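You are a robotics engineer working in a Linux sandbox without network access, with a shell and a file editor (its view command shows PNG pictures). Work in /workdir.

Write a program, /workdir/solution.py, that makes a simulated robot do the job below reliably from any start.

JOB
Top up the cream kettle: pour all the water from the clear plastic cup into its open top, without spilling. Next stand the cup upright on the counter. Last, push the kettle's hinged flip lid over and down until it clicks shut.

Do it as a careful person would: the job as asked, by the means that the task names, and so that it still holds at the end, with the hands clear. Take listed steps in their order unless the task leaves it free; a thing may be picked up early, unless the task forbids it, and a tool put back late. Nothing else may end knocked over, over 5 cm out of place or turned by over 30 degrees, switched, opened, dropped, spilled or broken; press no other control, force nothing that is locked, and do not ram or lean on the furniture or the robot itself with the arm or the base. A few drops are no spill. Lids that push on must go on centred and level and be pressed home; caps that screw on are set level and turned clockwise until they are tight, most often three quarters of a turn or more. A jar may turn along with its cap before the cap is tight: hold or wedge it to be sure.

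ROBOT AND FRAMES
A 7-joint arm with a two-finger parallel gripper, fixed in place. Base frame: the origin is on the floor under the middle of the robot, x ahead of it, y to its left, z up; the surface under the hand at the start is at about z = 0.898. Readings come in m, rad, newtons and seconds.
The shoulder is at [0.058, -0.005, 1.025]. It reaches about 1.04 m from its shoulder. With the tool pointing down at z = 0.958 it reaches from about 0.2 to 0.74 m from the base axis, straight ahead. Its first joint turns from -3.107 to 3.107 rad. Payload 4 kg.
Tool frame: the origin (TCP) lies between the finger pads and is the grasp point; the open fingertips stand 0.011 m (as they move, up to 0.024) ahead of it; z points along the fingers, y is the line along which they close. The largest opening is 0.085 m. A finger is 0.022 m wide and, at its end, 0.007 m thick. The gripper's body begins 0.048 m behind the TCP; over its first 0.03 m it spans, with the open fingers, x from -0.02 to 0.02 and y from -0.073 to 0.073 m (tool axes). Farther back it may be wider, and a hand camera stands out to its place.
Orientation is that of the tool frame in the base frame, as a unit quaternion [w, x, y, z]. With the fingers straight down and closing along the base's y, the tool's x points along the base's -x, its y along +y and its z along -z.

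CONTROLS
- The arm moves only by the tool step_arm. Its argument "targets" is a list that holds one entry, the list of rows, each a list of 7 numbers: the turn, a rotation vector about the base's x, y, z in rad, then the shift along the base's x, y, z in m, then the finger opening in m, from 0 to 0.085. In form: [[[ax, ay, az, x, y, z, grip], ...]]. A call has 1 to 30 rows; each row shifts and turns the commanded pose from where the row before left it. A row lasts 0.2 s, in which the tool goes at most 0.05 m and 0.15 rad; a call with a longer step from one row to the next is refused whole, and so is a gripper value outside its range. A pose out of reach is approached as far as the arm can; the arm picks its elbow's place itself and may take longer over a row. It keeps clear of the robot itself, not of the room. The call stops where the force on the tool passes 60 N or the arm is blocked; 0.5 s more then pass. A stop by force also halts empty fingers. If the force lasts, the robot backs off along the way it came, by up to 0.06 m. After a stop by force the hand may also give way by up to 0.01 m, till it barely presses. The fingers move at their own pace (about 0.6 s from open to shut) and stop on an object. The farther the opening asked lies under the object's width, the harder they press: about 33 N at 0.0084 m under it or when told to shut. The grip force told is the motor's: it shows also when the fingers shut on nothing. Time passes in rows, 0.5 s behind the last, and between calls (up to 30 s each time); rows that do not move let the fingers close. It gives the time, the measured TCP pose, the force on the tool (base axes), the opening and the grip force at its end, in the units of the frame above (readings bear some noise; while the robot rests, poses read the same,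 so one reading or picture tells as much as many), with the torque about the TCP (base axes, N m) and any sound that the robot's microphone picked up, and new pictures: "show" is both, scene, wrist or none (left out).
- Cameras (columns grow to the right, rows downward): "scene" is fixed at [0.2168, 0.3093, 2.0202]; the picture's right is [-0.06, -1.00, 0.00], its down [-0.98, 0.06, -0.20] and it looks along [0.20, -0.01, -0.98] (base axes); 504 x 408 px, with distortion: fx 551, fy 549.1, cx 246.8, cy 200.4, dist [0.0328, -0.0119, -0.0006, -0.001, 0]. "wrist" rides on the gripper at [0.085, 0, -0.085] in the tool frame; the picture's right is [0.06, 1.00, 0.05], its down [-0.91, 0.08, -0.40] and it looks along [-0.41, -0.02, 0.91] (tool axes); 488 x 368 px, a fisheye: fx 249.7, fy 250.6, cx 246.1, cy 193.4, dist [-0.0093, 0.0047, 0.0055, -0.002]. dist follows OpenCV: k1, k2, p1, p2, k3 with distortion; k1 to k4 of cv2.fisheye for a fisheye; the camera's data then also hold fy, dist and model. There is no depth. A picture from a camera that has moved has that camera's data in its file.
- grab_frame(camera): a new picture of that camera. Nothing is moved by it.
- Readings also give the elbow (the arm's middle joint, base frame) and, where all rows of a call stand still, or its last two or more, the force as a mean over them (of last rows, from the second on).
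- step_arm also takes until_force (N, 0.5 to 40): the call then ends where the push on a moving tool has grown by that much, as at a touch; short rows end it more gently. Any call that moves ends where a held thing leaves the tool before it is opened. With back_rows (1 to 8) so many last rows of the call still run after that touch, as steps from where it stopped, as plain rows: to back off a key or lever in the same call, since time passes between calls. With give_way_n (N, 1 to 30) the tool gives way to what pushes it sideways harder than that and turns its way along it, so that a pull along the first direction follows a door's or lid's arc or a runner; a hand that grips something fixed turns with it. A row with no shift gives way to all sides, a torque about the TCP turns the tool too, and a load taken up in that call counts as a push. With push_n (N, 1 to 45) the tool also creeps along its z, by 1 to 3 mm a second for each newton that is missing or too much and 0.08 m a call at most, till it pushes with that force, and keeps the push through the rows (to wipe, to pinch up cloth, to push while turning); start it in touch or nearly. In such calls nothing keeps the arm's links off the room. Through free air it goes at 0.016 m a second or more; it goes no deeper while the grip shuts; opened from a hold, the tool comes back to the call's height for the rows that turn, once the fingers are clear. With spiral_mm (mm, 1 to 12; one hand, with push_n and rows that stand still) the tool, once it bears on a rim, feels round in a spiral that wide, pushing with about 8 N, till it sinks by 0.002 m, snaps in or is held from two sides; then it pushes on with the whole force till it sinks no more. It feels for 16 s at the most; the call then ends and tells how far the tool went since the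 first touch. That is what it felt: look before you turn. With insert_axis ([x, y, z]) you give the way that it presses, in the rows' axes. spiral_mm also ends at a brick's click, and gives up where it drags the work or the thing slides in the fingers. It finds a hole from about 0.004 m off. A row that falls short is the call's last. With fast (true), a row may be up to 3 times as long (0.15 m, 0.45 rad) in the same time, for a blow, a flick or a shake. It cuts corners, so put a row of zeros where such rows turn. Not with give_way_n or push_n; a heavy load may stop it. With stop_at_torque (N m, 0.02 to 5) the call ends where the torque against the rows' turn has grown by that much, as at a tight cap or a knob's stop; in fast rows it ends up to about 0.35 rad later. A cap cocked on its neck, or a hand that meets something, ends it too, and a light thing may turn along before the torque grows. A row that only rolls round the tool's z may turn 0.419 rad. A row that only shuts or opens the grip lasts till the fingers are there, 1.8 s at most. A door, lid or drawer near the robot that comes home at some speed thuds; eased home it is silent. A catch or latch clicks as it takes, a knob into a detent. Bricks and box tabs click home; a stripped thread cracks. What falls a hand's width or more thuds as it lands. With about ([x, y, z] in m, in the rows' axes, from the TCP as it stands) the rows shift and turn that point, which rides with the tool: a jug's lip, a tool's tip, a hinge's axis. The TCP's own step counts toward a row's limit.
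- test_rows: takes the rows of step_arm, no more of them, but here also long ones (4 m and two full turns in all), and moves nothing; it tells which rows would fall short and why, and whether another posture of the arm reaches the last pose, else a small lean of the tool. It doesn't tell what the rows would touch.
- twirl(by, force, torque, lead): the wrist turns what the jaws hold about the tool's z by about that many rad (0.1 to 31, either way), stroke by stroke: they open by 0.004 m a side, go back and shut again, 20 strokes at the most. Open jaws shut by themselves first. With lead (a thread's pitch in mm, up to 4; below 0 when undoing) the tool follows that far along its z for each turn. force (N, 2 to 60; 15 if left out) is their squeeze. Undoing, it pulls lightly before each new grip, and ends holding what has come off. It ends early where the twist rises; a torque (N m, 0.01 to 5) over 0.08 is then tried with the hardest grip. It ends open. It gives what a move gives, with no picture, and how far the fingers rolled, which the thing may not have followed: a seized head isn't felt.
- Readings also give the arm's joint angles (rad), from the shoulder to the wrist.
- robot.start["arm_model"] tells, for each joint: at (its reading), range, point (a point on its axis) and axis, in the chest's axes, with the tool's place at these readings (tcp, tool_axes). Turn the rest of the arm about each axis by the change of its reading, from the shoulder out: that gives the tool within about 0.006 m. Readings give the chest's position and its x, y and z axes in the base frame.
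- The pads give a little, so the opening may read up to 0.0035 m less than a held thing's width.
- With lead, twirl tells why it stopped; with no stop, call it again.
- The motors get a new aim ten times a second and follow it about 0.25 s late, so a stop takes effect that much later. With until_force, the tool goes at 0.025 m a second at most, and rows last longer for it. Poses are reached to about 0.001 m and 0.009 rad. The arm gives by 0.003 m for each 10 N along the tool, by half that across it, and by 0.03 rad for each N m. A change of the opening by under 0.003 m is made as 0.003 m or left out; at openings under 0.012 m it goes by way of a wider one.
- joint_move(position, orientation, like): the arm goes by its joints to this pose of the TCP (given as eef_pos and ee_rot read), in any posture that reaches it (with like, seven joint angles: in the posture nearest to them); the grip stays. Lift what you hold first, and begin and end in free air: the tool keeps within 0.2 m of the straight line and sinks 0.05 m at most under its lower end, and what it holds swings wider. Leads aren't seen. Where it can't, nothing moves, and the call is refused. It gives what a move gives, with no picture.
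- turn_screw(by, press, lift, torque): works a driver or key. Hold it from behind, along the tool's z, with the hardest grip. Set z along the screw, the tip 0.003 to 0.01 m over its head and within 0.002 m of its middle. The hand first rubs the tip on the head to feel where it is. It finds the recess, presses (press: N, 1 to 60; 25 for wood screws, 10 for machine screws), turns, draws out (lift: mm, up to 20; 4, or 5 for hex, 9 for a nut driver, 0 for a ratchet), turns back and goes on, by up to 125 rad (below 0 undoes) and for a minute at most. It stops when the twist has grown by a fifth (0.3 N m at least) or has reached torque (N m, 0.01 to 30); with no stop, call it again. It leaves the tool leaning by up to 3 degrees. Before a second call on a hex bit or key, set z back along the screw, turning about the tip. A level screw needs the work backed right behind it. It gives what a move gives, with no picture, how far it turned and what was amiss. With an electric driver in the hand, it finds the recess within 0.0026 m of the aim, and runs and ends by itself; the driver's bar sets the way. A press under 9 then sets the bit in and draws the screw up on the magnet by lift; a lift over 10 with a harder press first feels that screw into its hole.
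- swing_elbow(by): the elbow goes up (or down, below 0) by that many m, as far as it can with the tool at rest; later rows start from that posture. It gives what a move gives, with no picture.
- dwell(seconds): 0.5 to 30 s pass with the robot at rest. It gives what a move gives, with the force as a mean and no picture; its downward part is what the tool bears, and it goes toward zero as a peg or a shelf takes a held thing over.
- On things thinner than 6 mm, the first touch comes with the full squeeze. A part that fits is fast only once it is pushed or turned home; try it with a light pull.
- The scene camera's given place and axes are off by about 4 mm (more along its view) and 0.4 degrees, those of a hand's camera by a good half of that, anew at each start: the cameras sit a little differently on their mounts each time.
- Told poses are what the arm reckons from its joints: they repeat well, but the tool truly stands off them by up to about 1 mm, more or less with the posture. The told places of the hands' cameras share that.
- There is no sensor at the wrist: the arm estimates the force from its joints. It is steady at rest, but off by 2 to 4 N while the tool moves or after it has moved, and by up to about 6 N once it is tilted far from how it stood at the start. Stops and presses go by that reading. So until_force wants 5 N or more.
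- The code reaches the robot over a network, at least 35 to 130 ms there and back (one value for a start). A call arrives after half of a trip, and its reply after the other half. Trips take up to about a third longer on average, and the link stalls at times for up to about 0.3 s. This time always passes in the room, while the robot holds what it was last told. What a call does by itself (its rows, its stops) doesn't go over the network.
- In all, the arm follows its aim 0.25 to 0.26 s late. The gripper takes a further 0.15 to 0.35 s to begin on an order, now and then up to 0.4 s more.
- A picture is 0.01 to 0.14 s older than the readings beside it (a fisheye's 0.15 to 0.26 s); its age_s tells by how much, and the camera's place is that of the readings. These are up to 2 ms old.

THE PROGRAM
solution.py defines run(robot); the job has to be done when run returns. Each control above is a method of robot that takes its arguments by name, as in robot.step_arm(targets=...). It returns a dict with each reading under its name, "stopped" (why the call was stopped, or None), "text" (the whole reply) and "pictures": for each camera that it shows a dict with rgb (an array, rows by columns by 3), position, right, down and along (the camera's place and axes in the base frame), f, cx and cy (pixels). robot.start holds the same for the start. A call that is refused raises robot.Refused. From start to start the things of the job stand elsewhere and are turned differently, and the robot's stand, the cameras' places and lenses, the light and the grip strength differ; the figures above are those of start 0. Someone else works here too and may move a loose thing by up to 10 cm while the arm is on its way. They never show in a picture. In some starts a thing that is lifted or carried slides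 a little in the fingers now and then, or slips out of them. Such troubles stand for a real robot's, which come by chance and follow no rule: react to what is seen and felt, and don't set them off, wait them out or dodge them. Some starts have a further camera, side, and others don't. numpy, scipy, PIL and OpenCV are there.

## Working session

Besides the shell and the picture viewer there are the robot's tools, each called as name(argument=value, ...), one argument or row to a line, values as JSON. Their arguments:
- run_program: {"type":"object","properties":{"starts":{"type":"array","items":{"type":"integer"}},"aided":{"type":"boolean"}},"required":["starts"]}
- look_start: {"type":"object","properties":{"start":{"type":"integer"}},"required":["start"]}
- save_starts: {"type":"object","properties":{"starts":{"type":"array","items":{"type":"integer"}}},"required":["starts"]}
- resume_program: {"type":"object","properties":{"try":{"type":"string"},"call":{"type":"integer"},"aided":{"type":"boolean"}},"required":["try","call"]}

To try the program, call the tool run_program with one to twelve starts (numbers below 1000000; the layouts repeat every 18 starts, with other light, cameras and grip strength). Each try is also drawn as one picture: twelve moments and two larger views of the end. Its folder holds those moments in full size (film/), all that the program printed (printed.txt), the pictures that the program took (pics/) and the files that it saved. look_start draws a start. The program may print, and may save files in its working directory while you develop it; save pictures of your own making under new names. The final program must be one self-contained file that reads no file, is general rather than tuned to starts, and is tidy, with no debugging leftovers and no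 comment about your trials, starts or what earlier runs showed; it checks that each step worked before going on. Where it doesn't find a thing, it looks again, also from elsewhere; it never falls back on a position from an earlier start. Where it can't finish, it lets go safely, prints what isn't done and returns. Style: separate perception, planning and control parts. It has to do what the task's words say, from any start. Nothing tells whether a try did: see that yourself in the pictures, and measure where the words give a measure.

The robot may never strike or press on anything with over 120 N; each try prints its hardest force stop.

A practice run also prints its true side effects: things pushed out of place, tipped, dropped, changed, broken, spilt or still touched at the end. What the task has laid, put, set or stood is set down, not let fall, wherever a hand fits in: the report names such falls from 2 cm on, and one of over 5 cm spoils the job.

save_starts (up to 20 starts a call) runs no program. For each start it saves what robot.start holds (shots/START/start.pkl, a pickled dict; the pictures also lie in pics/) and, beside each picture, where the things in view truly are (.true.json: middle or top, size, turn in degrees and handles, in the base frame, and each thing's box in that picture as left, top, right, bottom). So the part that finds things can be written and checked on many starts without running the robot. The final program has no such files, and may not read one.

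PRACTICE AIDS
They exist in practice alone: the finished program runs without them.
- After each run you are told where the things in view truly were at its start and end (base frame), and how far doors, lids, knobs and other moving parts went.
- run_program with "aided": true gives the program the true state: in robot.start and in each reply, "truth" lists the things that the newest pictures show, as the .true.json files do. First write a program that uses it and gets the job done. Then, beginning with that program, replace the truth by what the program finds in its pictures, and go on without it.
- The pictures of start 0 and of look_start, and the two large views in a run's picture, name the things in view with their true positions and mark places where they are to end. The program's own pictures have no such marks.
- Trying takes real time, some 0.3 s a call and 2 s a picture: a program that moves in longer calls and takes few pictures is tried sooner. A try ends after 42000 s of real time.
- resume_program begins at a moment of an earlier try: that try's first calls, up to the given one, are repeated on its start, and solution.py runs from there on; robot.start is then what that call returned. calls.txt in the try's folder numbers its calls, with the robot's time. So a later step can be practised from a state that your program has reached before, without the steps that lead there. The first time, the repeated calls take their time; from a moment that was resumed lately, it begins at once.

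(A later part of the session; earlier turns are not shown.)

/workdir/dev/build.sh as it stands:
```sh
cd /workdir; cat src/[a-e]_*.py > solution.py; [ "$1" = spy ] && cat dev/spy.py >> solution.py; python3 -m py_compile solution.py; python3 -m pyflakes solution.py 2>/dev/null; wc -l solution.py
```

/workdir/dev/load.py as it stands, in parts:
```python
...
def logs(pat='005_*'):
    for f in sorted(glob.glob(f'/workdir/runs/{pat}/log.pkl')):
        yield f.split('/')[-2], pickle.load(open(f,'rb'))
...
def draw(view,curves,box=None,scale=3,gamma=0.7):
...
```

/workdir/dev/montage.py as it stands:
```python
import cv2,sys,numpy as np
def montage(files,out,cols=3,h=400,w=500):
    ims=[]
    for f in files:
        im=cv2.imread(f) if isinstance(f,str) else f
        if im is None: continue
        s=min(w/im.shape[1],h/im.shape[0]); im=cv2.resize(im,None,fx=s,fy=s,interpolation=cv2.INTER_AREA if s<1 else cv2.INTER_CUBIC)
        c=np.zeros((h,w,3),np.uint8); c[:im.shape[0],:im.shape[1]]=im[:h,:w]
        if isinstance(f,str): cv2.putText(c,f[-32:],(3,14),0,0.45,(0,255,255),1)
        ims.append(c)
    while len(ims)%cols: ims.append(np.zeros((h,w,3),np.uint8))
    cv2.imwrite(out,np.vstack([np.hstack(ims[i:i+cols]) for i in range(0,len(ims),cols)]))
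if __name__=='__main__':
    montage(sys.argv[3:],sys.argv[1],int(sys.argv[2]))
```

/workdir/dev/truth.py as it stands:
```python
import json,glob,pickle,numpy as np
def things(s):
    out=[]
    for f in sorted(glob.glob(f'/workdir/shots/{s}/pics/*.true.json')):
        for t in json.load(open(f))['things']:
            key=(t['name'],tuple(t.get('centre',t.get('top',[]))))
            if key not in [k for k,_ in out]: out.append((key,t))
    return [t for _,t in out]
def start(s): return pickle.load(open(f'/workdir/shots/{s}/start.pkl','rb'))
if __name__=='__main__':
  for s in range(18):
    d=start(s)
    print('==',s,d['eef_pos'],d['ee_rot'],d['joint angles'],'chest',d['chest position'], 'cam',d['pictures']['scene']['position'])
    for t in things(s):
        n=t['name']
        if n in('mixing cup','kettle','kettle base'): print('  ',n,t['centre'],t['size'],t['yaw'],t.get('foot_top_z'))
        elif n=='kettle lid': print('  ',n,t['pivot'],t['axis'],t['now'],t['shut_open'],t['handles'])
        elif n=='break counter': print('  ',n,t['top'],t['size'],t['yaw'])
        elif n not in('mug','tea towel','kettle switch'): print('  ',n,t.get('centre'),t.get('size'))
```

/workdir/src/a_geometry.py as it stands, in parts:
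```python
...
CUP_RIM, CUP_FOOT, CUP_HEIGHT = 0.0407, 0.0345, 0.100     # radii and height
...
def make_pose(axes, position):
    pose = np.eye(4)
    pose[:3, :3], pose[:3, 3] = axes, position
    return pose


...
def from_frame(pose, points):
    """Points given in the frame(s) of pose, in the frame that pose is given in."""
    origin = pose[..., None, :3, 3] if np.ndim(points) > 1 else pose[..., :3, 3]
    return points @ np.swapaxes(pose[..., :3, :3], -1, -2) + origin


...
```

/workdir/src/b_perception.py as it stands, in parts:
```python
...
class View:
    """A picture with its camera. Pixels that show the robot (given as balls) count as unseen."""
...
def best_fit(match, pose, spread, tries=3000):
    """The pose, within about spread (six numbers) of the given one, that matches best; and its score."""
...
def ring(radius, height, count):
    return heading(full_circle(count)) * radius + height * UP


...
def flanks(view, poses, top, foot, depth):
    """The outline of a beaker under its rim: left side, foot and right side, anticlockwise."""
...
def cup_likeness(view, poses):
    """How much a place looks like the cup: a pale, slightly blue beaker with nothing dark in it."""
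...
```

```bash
cd /workdir && cat src/c_planning.py
```

```text
# ======================================================================================
# Planning
# ======================================================================================

# The hand as balls (x, y, z, radius) in the tool frame.
HAND_BODY = [(0, 0, -0.10, 0.043), (0, 0, -0.14, 0.048), (0, 0, -0.18, 0.048), (0, 0, -0.22, 0.05),
             (0, 0, -0.26, 0.055), (0, 0, -0.31, 0.06), (-0.04, 0, -0.112, 0.026),
             (0.09, 0, -0.097, 0.025), (0.06, 0.03, -0.155, 0.026), (0.06, -0.03, -0.155, 0.026)]
OPEN_FINGER = [(0.047, 0.0, 0.014), (0.052, -0.025, 0.016), (0.057, -0.045, 0.02), (0.052, -0.07, 0.022)]
SHUT_FINGER = [(0.002, 0.012, 0.013), (0.008, -0.012, 0.016), (0.02, -0.035, 0.022), (0.035, -0.06, 0.024)]
OPEN_HAND, SHUT_HAND = (np.array(HAND_BODY + [(0, side * y, z, r) for y, z, r in finger for side in (1, -1)])
                        for finger in (OPEN_FINGER, SHUT_FINGER))
FINGERTIPS = np.array([(x, y, 0.024) for x in (-0.011, 0.011) for y in (-0.007, 0.007)])
WRIST = np.array([0.0, 0.0, -0.31])
WRIST_REACH = (0.27, 0.70)
ARM_RADIUS = 0.055
# The robot's column, camera mast and mast head as (end, end, radius).
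ROBOT_FRAME = [((0.06, 0.0, 0.7), (0.06, 0.0, 1.03), 0.055), ((-0.05, 0.165, 0.7), (-0.05, 0.165, 1.5), 0.035),
               ((-0.02, 0.11, 1.56), (-0.02, 0.22, 1.56), 0.075)]

VIEWING_POSTURE = np.array([0.5, 0.2, 0.0, 1.2, 0.0, 1.2, 0.0])
HEADROOM = 0.6                            # the tool stays within this height over the counter
GRASP_DEPTH = 0.040                       # of the grasp point under the cup's rim
GRASP_DIPS = np.array([10, 17, 25, 33]) * DEG
PALM_ROOM = 0.049                         # how far the rim may come in behind the grasp point
STANDOFF, HOVER = 0.07, 0.10              # the hand waits this far before and over the grasp
POUR_TILTS = np.array([0, 15, 30, 40, 50, 60, 70, 80, 90, 100, 108]) * DEG
POUR_SWINGS = np.array([-105, -90, -75, -60, -45, 45, 60, 75, 90, 105]) * DEG    # of the lip from the fingers' way
POUR_AIMS = np.array([(-0.008, 0, 0), (-0.016, 0, 0), (-0.012, 0.01, 0), (-0.012, -0.01, 0)])    # in the kettle's frame
STREAM_THROW = 0.012                      # the water comes down this far ahead of the lip
POUR_GAP = 0.013                          # kept between the kettle and the hand or cup
LID_SPOT = np.array([-0.085, 0.0, 0.005])  # where the fingertips push, in the lid's frame


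class ArmModel:
    """The arm's kinematics, for many postures (rows of joint angles) at once."""

    def __init__(self, start):
        model = start["arm_model"]
        chest = make_pose(np.array(start["chest axes"]).T, start["chest position"])
        self.zero = np.array(model["at"])
        self.low, self.high = np.array(model["range"]).T
        self.points = from_frame(chest, np.array(model["point"]))
        self.axes = unit(np.array(model["axis"]) @ chest[:3, :3].T)
        axes = Rotation.from_matrix(chest[:3, :3] @ np.array(model["tool_axes"]).T).as_matrix()
        self.tool = make_pose(axes, from_frame(chest, np.array(model["tcp"])))
        self.shoulder = self.points[1]

    def forward(self, q):
        """The tool's poses, and a point on each joint's axis with that axis."""
        frame = np.tile(np.eye(4), (len(q), 1, 1))
        points, axes = [], []
        for point, axis, angle in zip(self.points, self.axes, (q - self.zero).T):
            points.append(from_frame(frame, point))
            axes.append(frame[:, :3, :3] @ axis)
            frame[:, :3, :3] = frame[:, :3, :3] @ rotation(angle[:, None] * axis)
            frame[:, :3, 3] = points[-1] - frame[:, :3, :3] @ point
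        return frame @ self.tool, np.stack(points, 1), np.stack(axes, 1)

    def solve(self, q, goals, rounds):
        """The postures nearest to q that reach the goals, and by how much they miss them."""
        lever = 0.3
        for remaining in range(rounds, -1, -1):
            tool, points, axes = self.forward(q)
            turn, shift = pose_step(tool, goals)
            error = np.hstack([shift, lever * turn])
            if remaining:
                rates = np.concatenate([np.cross(axes, tool[:, None, :3, 3] - points), lever * axes], 2)
                damped = rates.transpose(0, 2, 1) @ rates + 1e-4 * np.eye(6)
                step = (rates @ np.linalg.solve(damped, error[..., None]))[..., 0]
                step /= np.maximum(1, np.abs(step).max(1, keepdims=True) / 0.5)
                q = np.clip(q + step, self.low, self.high)
        return q, np.linalg.norm(error, axis=1)

    def postures(self, goals):
        """Various elbow-up postures for the goals, and the index of each one's goal."""
        seeds = np.array([(swing, 0.5, swing, 1.7, roll, bend, -roll) for swing in (-1.1, -0.5, 0.0, 0.6)
                          for roll in (-1.6, 0.0, 1.6) for bend in (-1.0, 1.0)])
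        index = np.repeat(np.arange(len(goals)), len(seeds))
        q = np.tile(seeds, (len(goals), 1))
        q[:, 0] += bearing(from_frame(goals, WRIST) - self.shoulder)[index]
        q, miss = self.solve(q, goals[index], 20)
        good = np.flatnonzero((miss < 0.001) & (self.slack(q) > 0.05))
        _, distinct = np.unique(np.column_stack([index, np.round(q / 0.5)])[good], axis=0, return_index=True)
        return q[good[distinct]], index[good[distinct]]

    def links(self, q):
        """Points along the upper arm and the forearm."""
        joints = self.forward(q)[1]
        shoulder, elbow, wrist = joints[:, 1], joints[:, 3], joints[:, 5]
        return np.concatenate([np.linspace(shoulder, elbow, 8), np.linspace(elbow, wrist, 7)[1:-1]])

    def balls(self, q, pose, hand):
        """The whole arm, in one posture, as balls in the base frame."""
        return np.vstack([np.column_stack([from_frame(pose, hand[:, :3]), hand[:, 3]]),
                          [(*point, ARM_RADIUS) for point in self.links(q[None])[:, 0]]])

    def slack(self, q):
        """How far the joints are from their ends. The elbow's bend is well predicted, so it needs less."""
        return (np.minimum(q - self.low, self.high - q) * [1, 1, 1, 3, 1, 1.5, 1]).min(-1)

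    def stretch(self, poses):
        return np.linalg.norm(from_frame(poses, WRIST) - self.shoulder, axis=-1)

    def spans(self, poses):
        stretch = self.stretch(poses)
        return (stretch > WRIST_REACH[0]) & (stretch < WRIST_REACH[1])


def cylinder_gap(radial, axial, radius, low, high):
    """Signed distance from a cylinder."""
    out, past = radial - radius, np.maximum(axial - high, low - axial)
    return np.minimum(np.maximum(out, past), 0) + np.hypot(np.maximum(out, 0), np.maximum(past, 0))


def segment_gap(points, start, end):
    start, span = np.array(start), np.subtract(end, start)
    part = np.clip((points - start) @ span / (span @ span), 0, 1)
    return np.linalg.norm(points - start - part[..., None] * span, axis=-1)


def kettle_gap(kettle, points, with_lid=True):
    """Distance from the kettle's body, spout, handle, base with its switch, and lid with its knob."""
    x, y, z = np.moveaxis(into_frame(kettle.frame(), points), -1, 0)
    gaps = [cylinder_gap(np.hypot(x, y), z, 0.062 - 0.1 * np.minimum(z, 0), -1, 0),
            cylinder_gap(np.hypot(x + 0.06, y), z, 0.024, -0.1, 0),
            cylinder_gap(np.hypot(x - np.clip(x, 0.05, 0.125), y), z, 0.014, -0.17, 0),
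            cylinder_gap(np.hypot(x, y), z, 0.096, -1, 0.03 - KETTLE_HEIGHT),
            cylinder_gap(np.hypot(x - 0.052, y + 0.094), z, 0.022, -1, 0.05 - KETTLE_HEIGHT)]
    if with_lid:
        x, y, z = np.moveaxis(into_frame(kettle.lid_frame(LID_OPEN), points), -1, 0)
        gaps += [cylinder_gap(np.hypot(x + LID_RADIUS, y), z, LID_RADIUS + 0.001, -0.01, 0.012),
                 cylinder_gap(np.hypot(x + 0.075, y), z, 0.012, 0, 0.026)]
    return np.min(gaps, 0)


def held_cup_balls(hold):
    """Points on the wall of the cup, whose pose in the tool frame is hold."""
    rings = [heading(full_circle(16)) * (CUP_RIM + part * (CUP_FOOT - CUP_RIM)) - UP * part * CUP_HEIGHT
             for part in (0, 0.33, 0.67, 1)]
    points = from_frame(hold, np.vstack(rings))
    return np.column_stack([points, np.full(len(points), 0.001)])


def grasp_pose(cup, azimuth, dip):
    short = max(CUP_RIM + (GRASP_DEPTH * np.sin(dip) - PALM_ROOM) / np.cos(dip), 0)
    return make_pose(tool_axes(azimuth, dip), cup - GRASP_DEPTH * UP - short * heading(azimuth))


def backed_off(pose, by):
    """The pose drawn back, level, against the way that the fingers point."""
    return shifted(pose, -by * heading(bearing(pose[:3, 2])))


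def upright_pose(hold, azimuth, rim):
    """The tool's pose, pointing to azimuth, that holds the cup upright with its rim's middle at rim."""
    axis = hold[:3, 2]
    ahead = unit(UP - axis[2] * axis)
    axes = rotation(azimuth * UP) @ np.array([ahead, np.cross(axis, ahead), axis])
    return make_pose(axes, rim - axes @ hold[:3, 3])


def lifted(pose, kettle):
    """The pose raised so far that the cup is over the mugs."""
    return shifted(pose, UP * max(kettle.rim[2] - 0.02 - pose[2, 3], 0))


def carry_path(start, end, kettle):
    """The climb from start to over the height of the open lid, and the way from there to end over the kettle."""
    height = max(kettle.rim[2] + 2 * LID_RADIUS + CUP_HEIGHT - GRASP_DEPTH + 0.03, end[2, 3])
    across = between(start, shifted(end, UP * (height - end[2, 3])), 10)
    clear = [start] + [pose for pose in across if level_length(pose[:3, 3] - kettle.rim) > 0.17]
    crest = shifted(clear[-1], UP * (height - clear[-1][2, 3]))
    return between(start, crest, 5), between(crest, across[-1], 5) + between(across[-1], end, 3)


def raised_clear(paths, balls, kettle):
    """Paths raised till the balls clear the kettle, so that they only ever sink; and the heights added."""
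    heights = np.full(paths.shape[:2], 0.03)
    tight = np.ones(heights.shape, bool)
    while tight.any():
        points = from_frame(shifted(paths[tight], heights[tight][:, None] * UP), balls[:, :3])
        lack = POUR_GAP - (kettle_gap(kettle, points) - balls[:, 3]).min(1)
        heights[tight] += np.where(lack > 0, np.maximum(lack, 0.003), 0)
        heights = np.maximum.accumulate(heights[:, ::-1], 1)[:, ::-1]
        tight[tight] = lack > 0
    return shifted(paths, heights[..., None] * UP), heights


def strides(corners, stride):
    return [q for start, end in zip(corners, corners[1:])
            for q in np.linspace(start, end, 2 + int(np.abs(end - start).max() / stride))[1:]]


def lid_push_pose(kettle, axes, angle, aside):
    """The pose in which the shut fingertips just touch the lid's outer face, the lid at angle."""
    lid = kettle.lid_frame(angle)
    tips = FINGERTIPS @ axes.T
    height = tips @ lid[:3, 2]
    weight = np.exp((height.min() - height) / 0.003)
    touch = weight @ tips / weight.sum()
    touch += lid[:3, 2] * (height.min() - touch @ lid[:3, 2])
    return make_pose(axes, from_frame(lid, LID_SPOT + [0, aside, 0]) - touch)


class Planner:
    """Chooses poses, postures and paths that are in reach and clear of the scene."""

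    def __init__(self, model, scene):
        self.model, self.scene = model, scene
        self.random = np.random.default_rng(0)

    def gap(self, points, with_cup=True, with_lid=True):
        """Distance of points from the things, the counter, the robot's frame and the workspace's bounds."""
        scene, shoulder = self.scene, self.model.shoulder
        gaps = [points[..., 2] - scene.counter]
        gaps += [segment_gap(points, start, end) - radius for start, end, radius in ROBOT_FRAME]
        gaps += [cylinder_gap(level_length(points - mug), points[..., 2], MUG_REACH, 0, mug[2]) for mug in scene.mugs]
        # Walls aren't modelled: the arm stays round the robot and on its ways to the things.
        inside = [0.46 - level_length(points - shoulder),
                  0.16 - segment_gap(points[..., :2], shoulder[:2], self.model.tool[:2, 3])]
        if scene.kettle is not None:
            gaps.append(kettle_gap(scene.kettle, points, with_lid))
            inside.append(0.28 - segment_gap(points[..., :2], shoulder[:2], scene.kettle.rim[:2]))
            inside.append(0.36 - level_length(points - (shoulder + 2 * scene.kettle.rim) / 3))
        if scene.cup is not None:
            inside.append(0.16 - segment_gap(points[..., :2], shoulder[:2], scene.cup[:2]))
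            if with_cup:
                gaps.append(cylinder_gap(level_length(points - scene.cup), points[..., 2], CUP_RIM, 0, scene.cup[2]))
        return np.minimum(np.min(gaps, 0), np.max(inside, 0))

    def hand_gap(self, poses, balls, **which):
        return (self.gap(from_frame(poses, balls[:, :3]), **which) - balls[:, 3]).min(-1)

    def arm_gap(self, q):
        return self.gap(self.model.links(q)[3:]).min(0) - ARM_RADIUS

    def follow_cost(self, q, paths):
        """How awkward each path is for the arm from the posture beside it; infinite where it fails."""
        cost = np.full(len(q), np.inf)
        alive, travel = np.arange(len(q)), np.zeros(len(q))
        slack, gap = np.ones(len(q)), np.ones(len(q))
        for step in range(paths.shape[1]):
            if not len(alive):
                break
            moved, miss = self.model.solve(q, paths[alive, step], 3)
            travel[alive] += np.abs(moved - q).max(1) ** 2
            slack[alive] = np.minimum(slack[alive], self.model.slack(moved))
            gap[alive] = np.minimum(gap[alive], self.arm_gap(moved))
            good = (miss < 0.004) & (slack[alive] > 0.05) & (gap[alive] > 0.01)
            q, alive = moved[good], alive[good]
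        cost[alive] = (0.3 * travel + 5 * np.maximum(0.5 - slack, 0) + 25 * np.maximum(0.07 - gap, 0))[alive]
        return cost

    def best(self, paths, costs, now, what):
        """The index of the best path, and the posture to begin it in."""
        if len(paths):
            paths = np.array(paths)
            q, index = self.model.postures(paths[:, 0])
            elbow_height = self.model.forward(q)[1][:, 3, 2]
            cost = (np.array(costs)[index] + self.follow_cost(q, paths[index])
                    + 0.15 * np.abs(q - now).max(1) - 2 * elbow_height)
            if np.isfinite(cost).any():
                return index[np.argmin(cost)], q[np.argmin(cost)]
        raise Setback(f"there is no clear way to {what}")

    def route_measures(self, routes, balls):
        """For routes of four postures each: the gaps along them, and their lengths."""
        blend = np.array([np.interp(np.linspace(0, 3, 43), range(4), corner) for corner in np.eye(4)]).T
        q = (blend @ routes).reshape(-1, 7)
        poses = self.model.forward(q)[0]
        gaps = np.min([self.hand_gap(poses, balls), self.arm_gap(q), self.scene.counter + HEADROOM - poses[:, 2, 3]], 0)
        joint_way, tool_way = (np.linalg.norm(np.diff(way, axis=1), axis=2).sum(1)
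                               for way in (routes, poses[:, :3, 3].reshape(len(routes), -1, 3)))
        return gaps.reshape(len(routes), -1), joint_way + 2 * tool_way

    def joint_route(self, start, goal, balls, stride):
        """Postures, a stride apart, that lead from start to goal: the straight way, bent till it is clear."""
        route = np.linspace(start, goal, 4)
        gaps = self.route_measures(route[None], balls)[0][0]
        needed = min(0.03, gaps[[0, -1]].min() - 0.003)
        if gaps.min() > needed:
            return strides([start, goal], stride)
        for _ in range(3):
            for size in (0.5, 0.4, 0.3, 0.2, 0.15, 0.1, 0.1, 0.05):
                routes = np.tile(route, (100, 1, 1))
                routes[1:, 1:3] += self.random.normal(size=(99, 2, 7)) * self.random.uniform(0.1, 1, (99, 1, 1)) * size
                routes[:, 1:3] = np.clip(routes[:, 1:3], self.model.low + 0.08, self.model.high - 0.08)
                gaps, lengths = self.route_measures(routes, balls)
                best = np.argmin(lengths + 200 * np.maximum(0.05 - gaps, 0).mean(1)
                                 + 100 * np.maximum(needed + 0.003 - gaps.min(1), 0))
                route = routes[best]
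            if gaps[best].min() > needed:
                return strides(route, stride)
        raise Setback("the arm's way is blocked")

    def view(self, target, mount, distance, slope, azimuth):
        """A posture in which the hand's camera, at mount in the tool frame, looks at target."""
        outward = bearing(target - self.model.shoulder)
        tilt = np.arctan2(-mount[0, 2], mount[2, 2])
        paths, costs = [], []
        for turn, lean, far in itertools.product(np.arange(-90, 91, 22.5) * DEG, np.array([-25, -12, 0, 12]) * DEG,
                                                 (0.85, 1, 1.25)):
            axes = tool_axes((outward if azimuth is None else azimuth) + turn, slope + lean - tilt)
            pose = make_pose(axes, target - axes @ from_frame(mount, UP * distance * far))
            if self.model.spans(pose) and self.hand_gap(pose, OPEN_HAND) > 0.035:
                paths.append([pose])
                costs.append(abs(turn) + 2 * abs(lean) + 2 * abs(far - 1))
        return self.best(paths, costs, VIEWING_POSTURE, "a place to look from")[1]

    def pours(self, hold, count):
        """The best few ways to tip the held cup, its lip low over the opening: (cost, pose at each tilt)."""
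        kettle = self.scene.kettle
        balls = np.vstack([OPEN_HAND, held_cup_balls(hold)])
        paths, costs, kinds = [], [], []
        for azimuth, swing in itertools.product(full_circle(36), POUR_SWINGS):
            towards = heading(azimuth + swing)
            tipped = varied(np.eye(4), POUR_TILTS[:, None] * np.r_[0, 0, 0, np.cross(UP, towards)])
            tipped = shifted(tipped @ upright_pose(hold, azimuth, -CUP_RIM * towards), -STREAM_THROW * towards)
            fingers = from_frame(tipped[POUR_TILTS > 45 * DEG], OPEN_HAND[:, :3])
            stream_gap = (segment_gap(fingers, 0 * UP, -UP) - OPEN_HAND[:, 3]).min()
            for aim in POUR_AIMS:
                path = shifted(tipped, from_frame(kettle.frame(), aim))
                if self.model.spans(shifted(path, 0.05 * UP)).all():
                    paths.append(path)
                    costs.append(30 * np.linalg.norm(aim) + 150 * max(0.022 - stream_gap, 0))
                    kinds.append((round(azimuth / (20 * DEG)), swing))
        if not paths:
            return []
        paths, heights = raised_clear(np.array(paths), balls, kettle)
        costs = (np.array(costs) + 50 * heights[:, POUR_TILTS > 45 * DEG].mean(1)
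                 + 25 * np.maximum(self.model.stretch(paths).max(1) - 0.66, 0))
        good = self.model.spans(paths).all(1) & (self.hand_gap(paths, balls, with_cup=False).min(1) > 0.01)
        chosen = {}
        for index in np.argsort(costs):
            if good[index] and len(chosen) < count:
                chosen.setdefault(kinds[index], (costs[index], list(paths[index])))
        return list(chosen.values())

    def grasp(self, now):
        """Azimuth and dip of a side grasp that suits the pour too, with the posture to begin it in."""
        cup, kettle = self.scene.cup, self.scene.kettle
        grasps, paths, costs = [], [], []
        for dip in GRASP_DIPS:
            pours = self.pours(np.linalg.inv(grasp_pose(np.zeros(3), 0.0, dip)), 3)
            for azimuth in full_circle(36):
                grasp = grasp_pose(cup, azimuth, dip)
                before = backed_off(grasp, STANDOFF)
                way_in = np.array([shifted(before, HOVER * UP), before, grasp])
                gap = self.hand_gap(way_in, OPEN_HAND, with_cup=False).min()
                if gap < 0.005 or not self.model.spans(way_in).all():
                    continue
                for cost, pour in pours:
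                    lift = between(grasp, lifted(grasp, kettle), 3)
                    carry = sum(carry_path(lift[-1], pour[0], kettle), lift)
                    if self.hand_gap(np.array(carry), OPEN_HAND, with_cup=False).min() > 0.005:
                        grasps.append((azimuth, dip))
                        paths.append(list(way_in) + carry + pour)
                        costs.append(cost + 100 * max(0.014 - gap, 0) + dip + 2 * self.model.stretch(before))
        index, q = self.best(paths, costs, now, "take the cup")
        return (*grasps[index], q)

    def deliveries(self, hold, pose, now):
        """Ways from the present pose to an empty cup, best first, as (climb, approach, tipping)."""
        balls = np.vstack([OPEN_HAND, held_cup_balls(hold)])
        pours = self.pours(hold, 24)
        if not pours:
            return []
        ways = [(*carry_path(pose, tipping[0], self.scene.kettle), tipping) for _, tipping in pours]
        paths = np.array([sum(way, []) for way in ways])
        costs = [cost for cost, _ in pours] + self.follow_cost(np.tile(now, (len(ways), 1)), paths)
        costs[self.hand_gap(paths, balls, with_cup=False).min(1) < 0.008] = np.inf
        return [ways[index] for index in np.argsort(costs) if np.isfinite(costs[index])]

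    def set_down(self, hold, azimuth):
        """The pose that stands the held cup in its place; it leans a little if the hand would land first."""
        toe = self.scene.cup - CUP_HEIGHT * UP + CUP_FOOT * heading(azimuth)
        leans = varied(np.eye(4), np.arange(9)[:, None] * DEG * np.r_[0, 0, 0, heading(azimuth + 90 * DEG)])
        poses = shifted(leans @ upright_pose(hold, azimuth, self.scene.cup - toe), toe)
        lowest = (from_frame(poses, OPEN_HAND[:, :3])[..., 2] - OPEN_HAND[:, 3]).min(1)
        return poses[np.argmax(np.minimum(lowest, self.scene.counter + 0.002))]

    def lid_push(self, now):
        """The fingertips' path from behind the open lid to just short of shut, and the posture to begin in."""
        kettle = self.scene.kettle
        angles = np.linspace(LID_OPEN + 22 * DEG, 5 * DEG, 20)
        paths, costs = [], []
        for turn, dip in itertools.product(np.arange(-60, 61, 10) * DEG, np.array([45, 50, 55, 60]) * DEG):
            if abs(turn) < 25 * DEG:
                continue
            axes = tool_axes(kettle.yaw + np.pi + turn, dip)
            path = np.array([lid_push_pose(kettle, axes, angle, 0.029 * np.sign(turn)) for angle in angles])
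            if self.model.spans(path).all() and self.hand_gap(path, SHUT_HAND, with_lid=False).min() > 0:
                paths.append(path)
                costs.append(abs(abs(turn) - 40 * DEG) + 3 * abs(dip - 55 * DEG))
        index, q = self.best(paths, costs, now, "push the lid")
        return list(paths[index]), q
```

```bash
cd /workdir && sed -i 's/tag+=str(s.seen\[tag\])/tag+=str(s.seen.get(tag,0))/' dev/spy.py && sh dev/build.sh spy; cat dev/load.py dev/edit.py; cut -c1-170 runs/011_start123/trace.txt | head -50; ls runs/011_start123
```

```text
1322 solution.py
import sys,time,glob
from truth import *
from montage import montage
for f in ['a_geometry','b_perception','c_planning','d_arm','e_job']: exec(compile(open(f'/workdir/src/{f}.py').read(),f'/workdir/src/{f}.py','exec'))
exec(open('/workdir/dev/aid.py').read())
np.set_printoptions(precision=2,suppress=True,linewidth=200)
def pose_of(d):
    w,x,y,z=d['ee_rot']; return make_pose(Rotation.from_quat([x,y,z,w]).as_matrix(),d['eef_pos'])
def start_views(d):
    b=ArmModel(d).balls(np.array(d['joint angles']),pose_of(d),OPEN_HAND)
    return [View(p,b) for p in d['pictures'].values()]
def wrap(a): return (a+np.pi)%(2*np.pi)-np.pi
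def mm(v): return str(np.round(np.array(v)*1000,1).tolist()).replace(' ','')
def logs(pat='005_*'):
    for f in sorted(glob.glob(f'/workdir/runs/{pat}/log.pkl')):
        yield f.split('/')[-2], pickle.load(open(f,'rb'))
def get(L,tag,cam='wrist'):
    for t,d in L:
        if t==tag and cam in d['pictures']: return d
def vw(L,tag,cam='wrist',balls=(),corr=0.0):
    return View(get(L,tag,cam)['pictures'][cam],balls,corr)
def draw(view,curves,box=None,scale=3,gamma=0.7):
    im=(255*(view.picture['rgb'][...,::-1]/255.)**gamma).astype('uint8')
    im=cv2.resize(im,None,fx=scale,fy=scale,interpolation=cv2.INTER_CUBIC); P=[]
    for pts,col in curves:
        p=(view.project(np.array(pts))+0.5)*scale-0.5; p=p[np.isfinite(p[:,0])]; P.append(p)
        for u,v in p: cv2.circle(im,(int(round(u)),int(round(v))),1,col,-1)
    if box:
        c=np.vstack(P).mean(0) if len(np.vstack(P)) else np.array(im.shape[1::-1])/2
        im=cv2.getRectSubPix(im,(int(box[0]*scale),int(box[1]*scale)),(float(c[0]),float(c[1])))
    return im
def calib(L):
    return np.median([camera_error(vw(L,t),get(L,t)['pose']) for t in ('kettleA','kettleB','top')],0)
def cv(L,tag,e):
    d=get(L,tag); return View(d['pictures']['wrist'],(),d['pose'][:3,:3]@e)
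def all_views(L,tag,e,hand=OPEN_HAND):
    M=ArmModel(L[0][1]); out=[]
    for t,d in L:
        if t==tag:
            for c,p in d['pictures'].items(): out.append(View(p,M.balls(d['q'],d['pose'],hand),d['pose'][:3,:3]@e if c=='wrist' else 0.0))
    return out
def label(sc,p):
    d=[level_length(p-m) for m in sc.mugs]
    if min(d)<0.03: return 'M%.0f'%(1000*min(d))
    if level_length(p-sc.cup)<0.03: return 'C%.0f'%(1000*level_length(p-sc.cup))
    if level_length(p-sc.kettle.rim)<0.15: return 'k'
    return 'x'
import re
def swap(path,start,end,new):
    s=open(path).read(); i=s.index(start); j=s.index(end,i+1) if end else len(s)
    open(path,'w').write(s[:i]+new+s[j:])
def rep(path,a,b):
    s=open(path).read(); assert s.count(a)==1,(s.count(a),a); open(path,'w').write(s.replace(a,b))
G,B,C,D,E=['/workdir/src/'+n+'.py' for n in('a_geometry','b_perception','c_planning','d_arm','e_job')]
1 survey step_ 1.0 [0.492,0.0712,0.9832] f [0.0,0.2,-0.1] g 0.0853 0.0 q [-0.38,0.49,-0.82,1.6,0.37,1.22,2.63]  {'mean force': [0.0,0.01,-0.1]}
2   PIC survey0 hold None cup None []
4 survey step_ 3.6 [0.4917,0.0715,1.1777] f [-0.6,-0.1,-1.2] g 0.0853 0.0 q [-0.31,0.42,-0.85,1.04,0.32,1.81,2.72]  
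5 inspect_kettle joint 7.4 [0.4179,0.0716,1.2181] f [0.2,-2.0,-0.4] g 0.0853 0.1 q [-0.43,0.26,-1.19,1.21,0.54,1.88,2.17]  
6 inspect_kettle joint 9.8 [0.3603,0.0767,1.2632] f [1.8,-3.5,-0.7] g 0.0853 0.3 q [-0.55,0.11,-1.58,1.37,0.78,1.96,1.6]  
7 inspect_kettle joint 12.8 [0.3494,0.2538,1.236] f [1.2,-4.8,-0.1] g 0.0853 0.1 q [0.26,0.28,-1.29,1.31,0.89,1.92,0.82]  
8 inspect_kettle joint 15.8 [0.1984,0.4392,1.1834] f [0.0,-4.8,-0.3] g 0.0853 0.1 q [1.07,0.47,-1.05,1.24,1.02,1.9,0.03]  
9 inspect_kettle joint 18.6 [0.1939,0.5266,1.2052] f [-0.7,-4.5,-1.3] g 0.0853 0.0 q [1.2,0.48,-0.91,1.15,1.13,1.71,-0.68]  
10 inspect_kettle joint 21.4 [0.1806,0.6079,1.2446] f [-1.1,-4.9,-2.7] g 0.0853 0.0 q [1.36,0.51,-0.75,1.04,1.23,1.54,-1.38]  
11   PIC inspect_kettle0 hold None cup None []
13 locate_cup joint 28.6 [0.2405,0.4806,1.211] f [-1.1,-2.7,-0.4] g 0.0853 0.0 q [1.16,0.34,-0.46,1.04,0.56,1.61,-0.62]  
14 locate_cup joint 30.4 [0.4002,0.3718,1.1945] f [-0.9,-1.4,0.3] g 0.0853 0.1 q [0.8,0.3,-0.29,1.09,0.36,1.55,-0.44]  
15 locate_cup joint 32.5 [0.5587,0.3732,1.1805] f [-0.4,-2.1,-0.4] g 0.0853 0.0 q [0.74,0.45,0.18,0.94,-0.09,1.32,0.02]  
16   PIC locate_cup0 hold None cup [0.5991,0.3776,0.9889] []
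18 locate_cup joint 35.4 [0.353,0.4773,1.1739] f [-0.5,-1.2,-2.5] g 0.0853 0.1 q [0.69,0.34,-0.37,1.15,-0.03,1.28,0.18]  
19 locate_cup joint 37.5 [0.1101,0.486,1.181] f [-1.7,-0.4,-0.6] g 0.0853 0.0 q [0.64,0.22,-0.9,1.35,0.03,1.24,0.35]  
20   PIC locate_cup1 hold None cup [0.1195,0.5264,0.9889] []
22 take_cup joint 46.8 [0.1053,0.5414,1.1521] f [-0.9,-1.4,-2.9] g 0.0853 0.1 q [0.48,0.14,-1.18,1.78,0.54,0.55,0.06]  
23 take_cup joint 49.4 [0.1335,0.557,1.1231] f [-1.3,-0.8,-1.9] g 0.0853 0.0 q [0.25,0.27,-1.24,2.02,1.17,0.02,-0.28]  
24 take_cup joint 52.0 [0.154,0.4628,1.0533] f [-2.0,0.1,-3.5] g 0.0853 0.1 q [-0.06,0.67,-1.09,2.2,1.73,-0.62,-0.61]  
25   PIC take_cup0 hold None cup [0.1177,0.5254,0.9932] []
26 take_cup step_ 54.8 [0.1544,0.4647,1.0016] f [-1.4,-0.3,-2.9] g 0.0853 0.2 q [0.01,0.82,-1.02,2.23,1.62,-0.55,-0.36]  
27   PIC take_cup1 hold None cup [0.1191,0.5259,0.9923] []
28 take_cup step_ 57.5 [0.1544,0.4636,0.9518] f [-2.3,-1.5,-3.3] g 0.0853 0.1 q [0.07,0.96,-0.94,2.26,1.47,-0.54,-0.07]  
29   PIC take_cup2 hold None cup [0.1191,0.5256,0.9913] []
30 take_cup step_ 59.4 [0.1376,0.4941,0.9509] f [-2.3,-1.9,-2.1] g 0.0853 0.1 q [0.18,0.96,-0.93,2.24,1.31,-0.53,0.03]  
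31   PIC take_cup3 hold None cup [0.1186,0.5255,0.9912] []
32 take_cup step_ 61.3 [0.1195,0.5241,0.9518] f [-1.1,-1.8,-3.2] g 0.0853 0.0 q [0.29,0.96,-0.92,2.2,1.18,-0.54,0.09]  
33   PIC take_cup4 hold None cup [0.1189,0.5255,0.9918] []
34 withdraw step_ 64.4 [0.1546,0.4627,1.0535] f [-2.1,-0.3,-3.4] g 0.0853 0.1 q [-0.06,0.69,-1.11,2.2,1.75,-0.61,-0.61]  
35 survey step_ 65.3 [0.1544,0.4628,1.0532] f [-2.0,-0.4,-3.3] g 0.0853 0.0 q [-0.06,0.69,-1.11,2.2,1.74,-0.61,-0.61]  {'mean force': [-2.04,-0.33,-3.33]}
36   PIC survey1 hold None cup [0.1189,0.5255,0.9918] []
38 outlooks joint 69.6 [0.4185,0.3844,1.0858] f [-1.6,-4.7,-2.8] g 0.0853 0.1 q [0.45,0.08,-0.52,2.06,1.1,0.28,-0.6]  
39 outlooks joint 72.9 [0.3398,0.1132,1.2014] f [-0.4,-3.1,-2.6] g 0.0853 0.1 q [1.1,-0.55,0.2,1.94,0.52,1.17,-0.66]  
40   PIC outlooks0 hold None cup [0.1189,0.5255,0.9918] []
42 inspect_kettle joint 76.8 [0.3064,0.1693,1.0972] f [1.4,-4.1,-0.7] g 0.0853 0.1 q [1.08,0.03,-0.28,1.97,0.74,1.51,-1.13]  
43 inspect_kettle joint 78.8 [0.2084,0.2844,1.0844] f [0.7,-5.3,0.0] g 0.0853 0.1 q [1.14,0.42,-0.74,1.66,0.74,1.9,-1.28]  
44 inspect_kettle joint 81.1 [0.1805,0.6088,1.2415] f [-0.5,-5.4,-2.0] g 0.0853 0.1 q [1.37,0.52,-0.74,1.05,1.24,1.54,-1.4]  
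45   PIC inspect_kettle1 hold None cup [0.1189,0.5255,0.9918] []
47 locate_cup joint 85.9 [0.1589,0.555,1.1727] f [-0.5,-1.5,-1.9] g 0.0853 0.0 q [0.97,0.41,-0.99,1.28,0.84,1.33,-0.9]  
48 locate_cup joint 88.1 [0.0979,0.4905,1.1373] f [-0.6,0.8,-1.4] g 0.0853 0.1 q [0.57,0.31,-1.26,1.51,0.48,1.13,-0.42]  
49   PIC locate_cup2 hold None cup [0.1198,0.5246,0.9904] []
51 take_cup joint 97.1 [0.1172,0.5539,1.1009] f [-2.2,0.5,-1.9] g 0.0853 0.1 q [0.23,0.48,-1.44,1.9,0.71,0.32,-0.58]  
52 take_cup joint 99.0 [0.1291,0.5378,1.0789] f [-1.2,-1.3,-3.4] g 0.0853 0.0 q [0.24,0.33,-1.2,2.1,1.0,-0.07,-0.65]  
53 take_cup joint 101.8 [0.1535,0.4633,1.0531] f [-1.8,0.0,-2.9] g 0.0853 0.1 q [-0.06,0.67,-1.09,2.2,1.72,-0.61,-0.6]  
54   PIC take_cup5 hold None cup [0.1176,0.5255,0.9925] []
55 take_cup step_ 104.5 [0.1539,0.4638,1.0015] f [-1.5,-0.9,-2.8] g 0.0853 0.1 q [0.01,0.83,-1.03,2.24,1.6,-0.55,-0.34]  
56   PIC take_cup6 hold None cup [0.1186,0.5256,0.992] []
57 take_cup step_ 107.1 [0.154,0.4638,0.9511] f [-1.0,-0.8,-2.2] g 0.0853 0.1 q [0.07,0.96,-0.94,2.26,1.49,-0.53,-0.08]  
58   PIC take_cup7 hold None cup [0.1183,0.5256,0.9918] []
calls.txt
film
film.png
log.pkl
pics
printed.txt
solution.py
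trace.txt
```

```bash
cd /workdir/dev && cat > margins.py <<'EOF'
from load import *
ims=[]
for name,L in logs(sys.argv[1]):
    out=[]
    for t,d in L:
        if t.startswith(('take_cup','check_cup_stands')) and 'wrist' in d['pictures']:
            e=np.median(d['errors'],0)
            v=View(d['pictures']['wrist'],(),d['pose'][:3,:3]@e)
            pose,o=best_fit(partial(cup_outline_match,v),make_pose(np.eye(3),d['cup']),[0.013,0.013,0.007,0,0,0])
            l=cup_likeness(v,pose[None])[0]
            out.append('%.2f/%.2f'%(o,l))
            if o<0.55 or l<0.15 or o+l/2<0.76: ims.append(draw(v,[(from_frame(pose,ring(CUP_RIM,0,40)),(0,0,255)),(flanks(v,pose[None],CUP_RIM,CUP_FOOT,CUP_HEIGHT)[0],(0,255,0))],scale=1)); out[-1]+='*'
    print(name,' '.join(out))
if ims:
    while len(ims)%3: ims.append(ims[0]*0)
    cv2.imwrite('z.png',np.vstack([np.hstack([cv2.resize(a,(488,368)) for a in ims[i:i+3]]) for i in range(0,len(ims),3)]))
EOF
python3 margins.py '011_*'
```

```text
011_start108 0.81/0.51 0.79/0.49 0.72/0.49 0.73/0.43 0.73/0.17 0.31/-0.05*
011_start109 0.82/0.64 0.82/0.57 0.74/0.56 0.76/0.52 0.77/0.34 0.32/0.15*
011_start110 0.74/0.63 0.72/0.58 0.66/0.38 0.69/0.39 0.67/0.21 0.31/0.15*
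011_start111 0.81/0.63 0.78/0.61 0.71/0.63 0.71/0.57 0.75/0.28 0.32/0.16*
011_start112 0.84/0.65 0.85/0.67 0.83/0.64 0.84/0.41 0.85/0.13* 0.35/0.20*
011_start113 0.82/0.74 0.80/0.72 0.77/0.67 0.78/0.60 0.79/0.39 0.26/0.08*
011_start114 0.84/0.71 0.83/0.66 0.77/0.64 0.77/0.61 0.75/0.28 0.32/0.07*
011_start115 0.79/0.68 0.77/0.49 0.64/0.34 0.69/0.39 0.70/0.12* 0.30/0.11*
011_start116 0.80/0.62 0.80/0.56 0.74/0.37 0.77/0.31 0.72/0.30 0.26/0.11*
011_start118 0.70/0.57 0.64/0.46 0.62/0.32 0.69/0.39 0.64/0.39 0.22/0.11*
011_start121 0.73/0.49 0.70/0.38 0.66/0.46 0.68/0.34 0.71/0.12* 0.33/0.11*
011_start123 0.77/0.65 0.76/0.60 0.71/0.50 0.71/0.39 0.71/0.06* 0.77/0.66 0.76/0.62 0.70/0.49 0.71/0.40 0.69/0.14* 0.31/-0.04*
```

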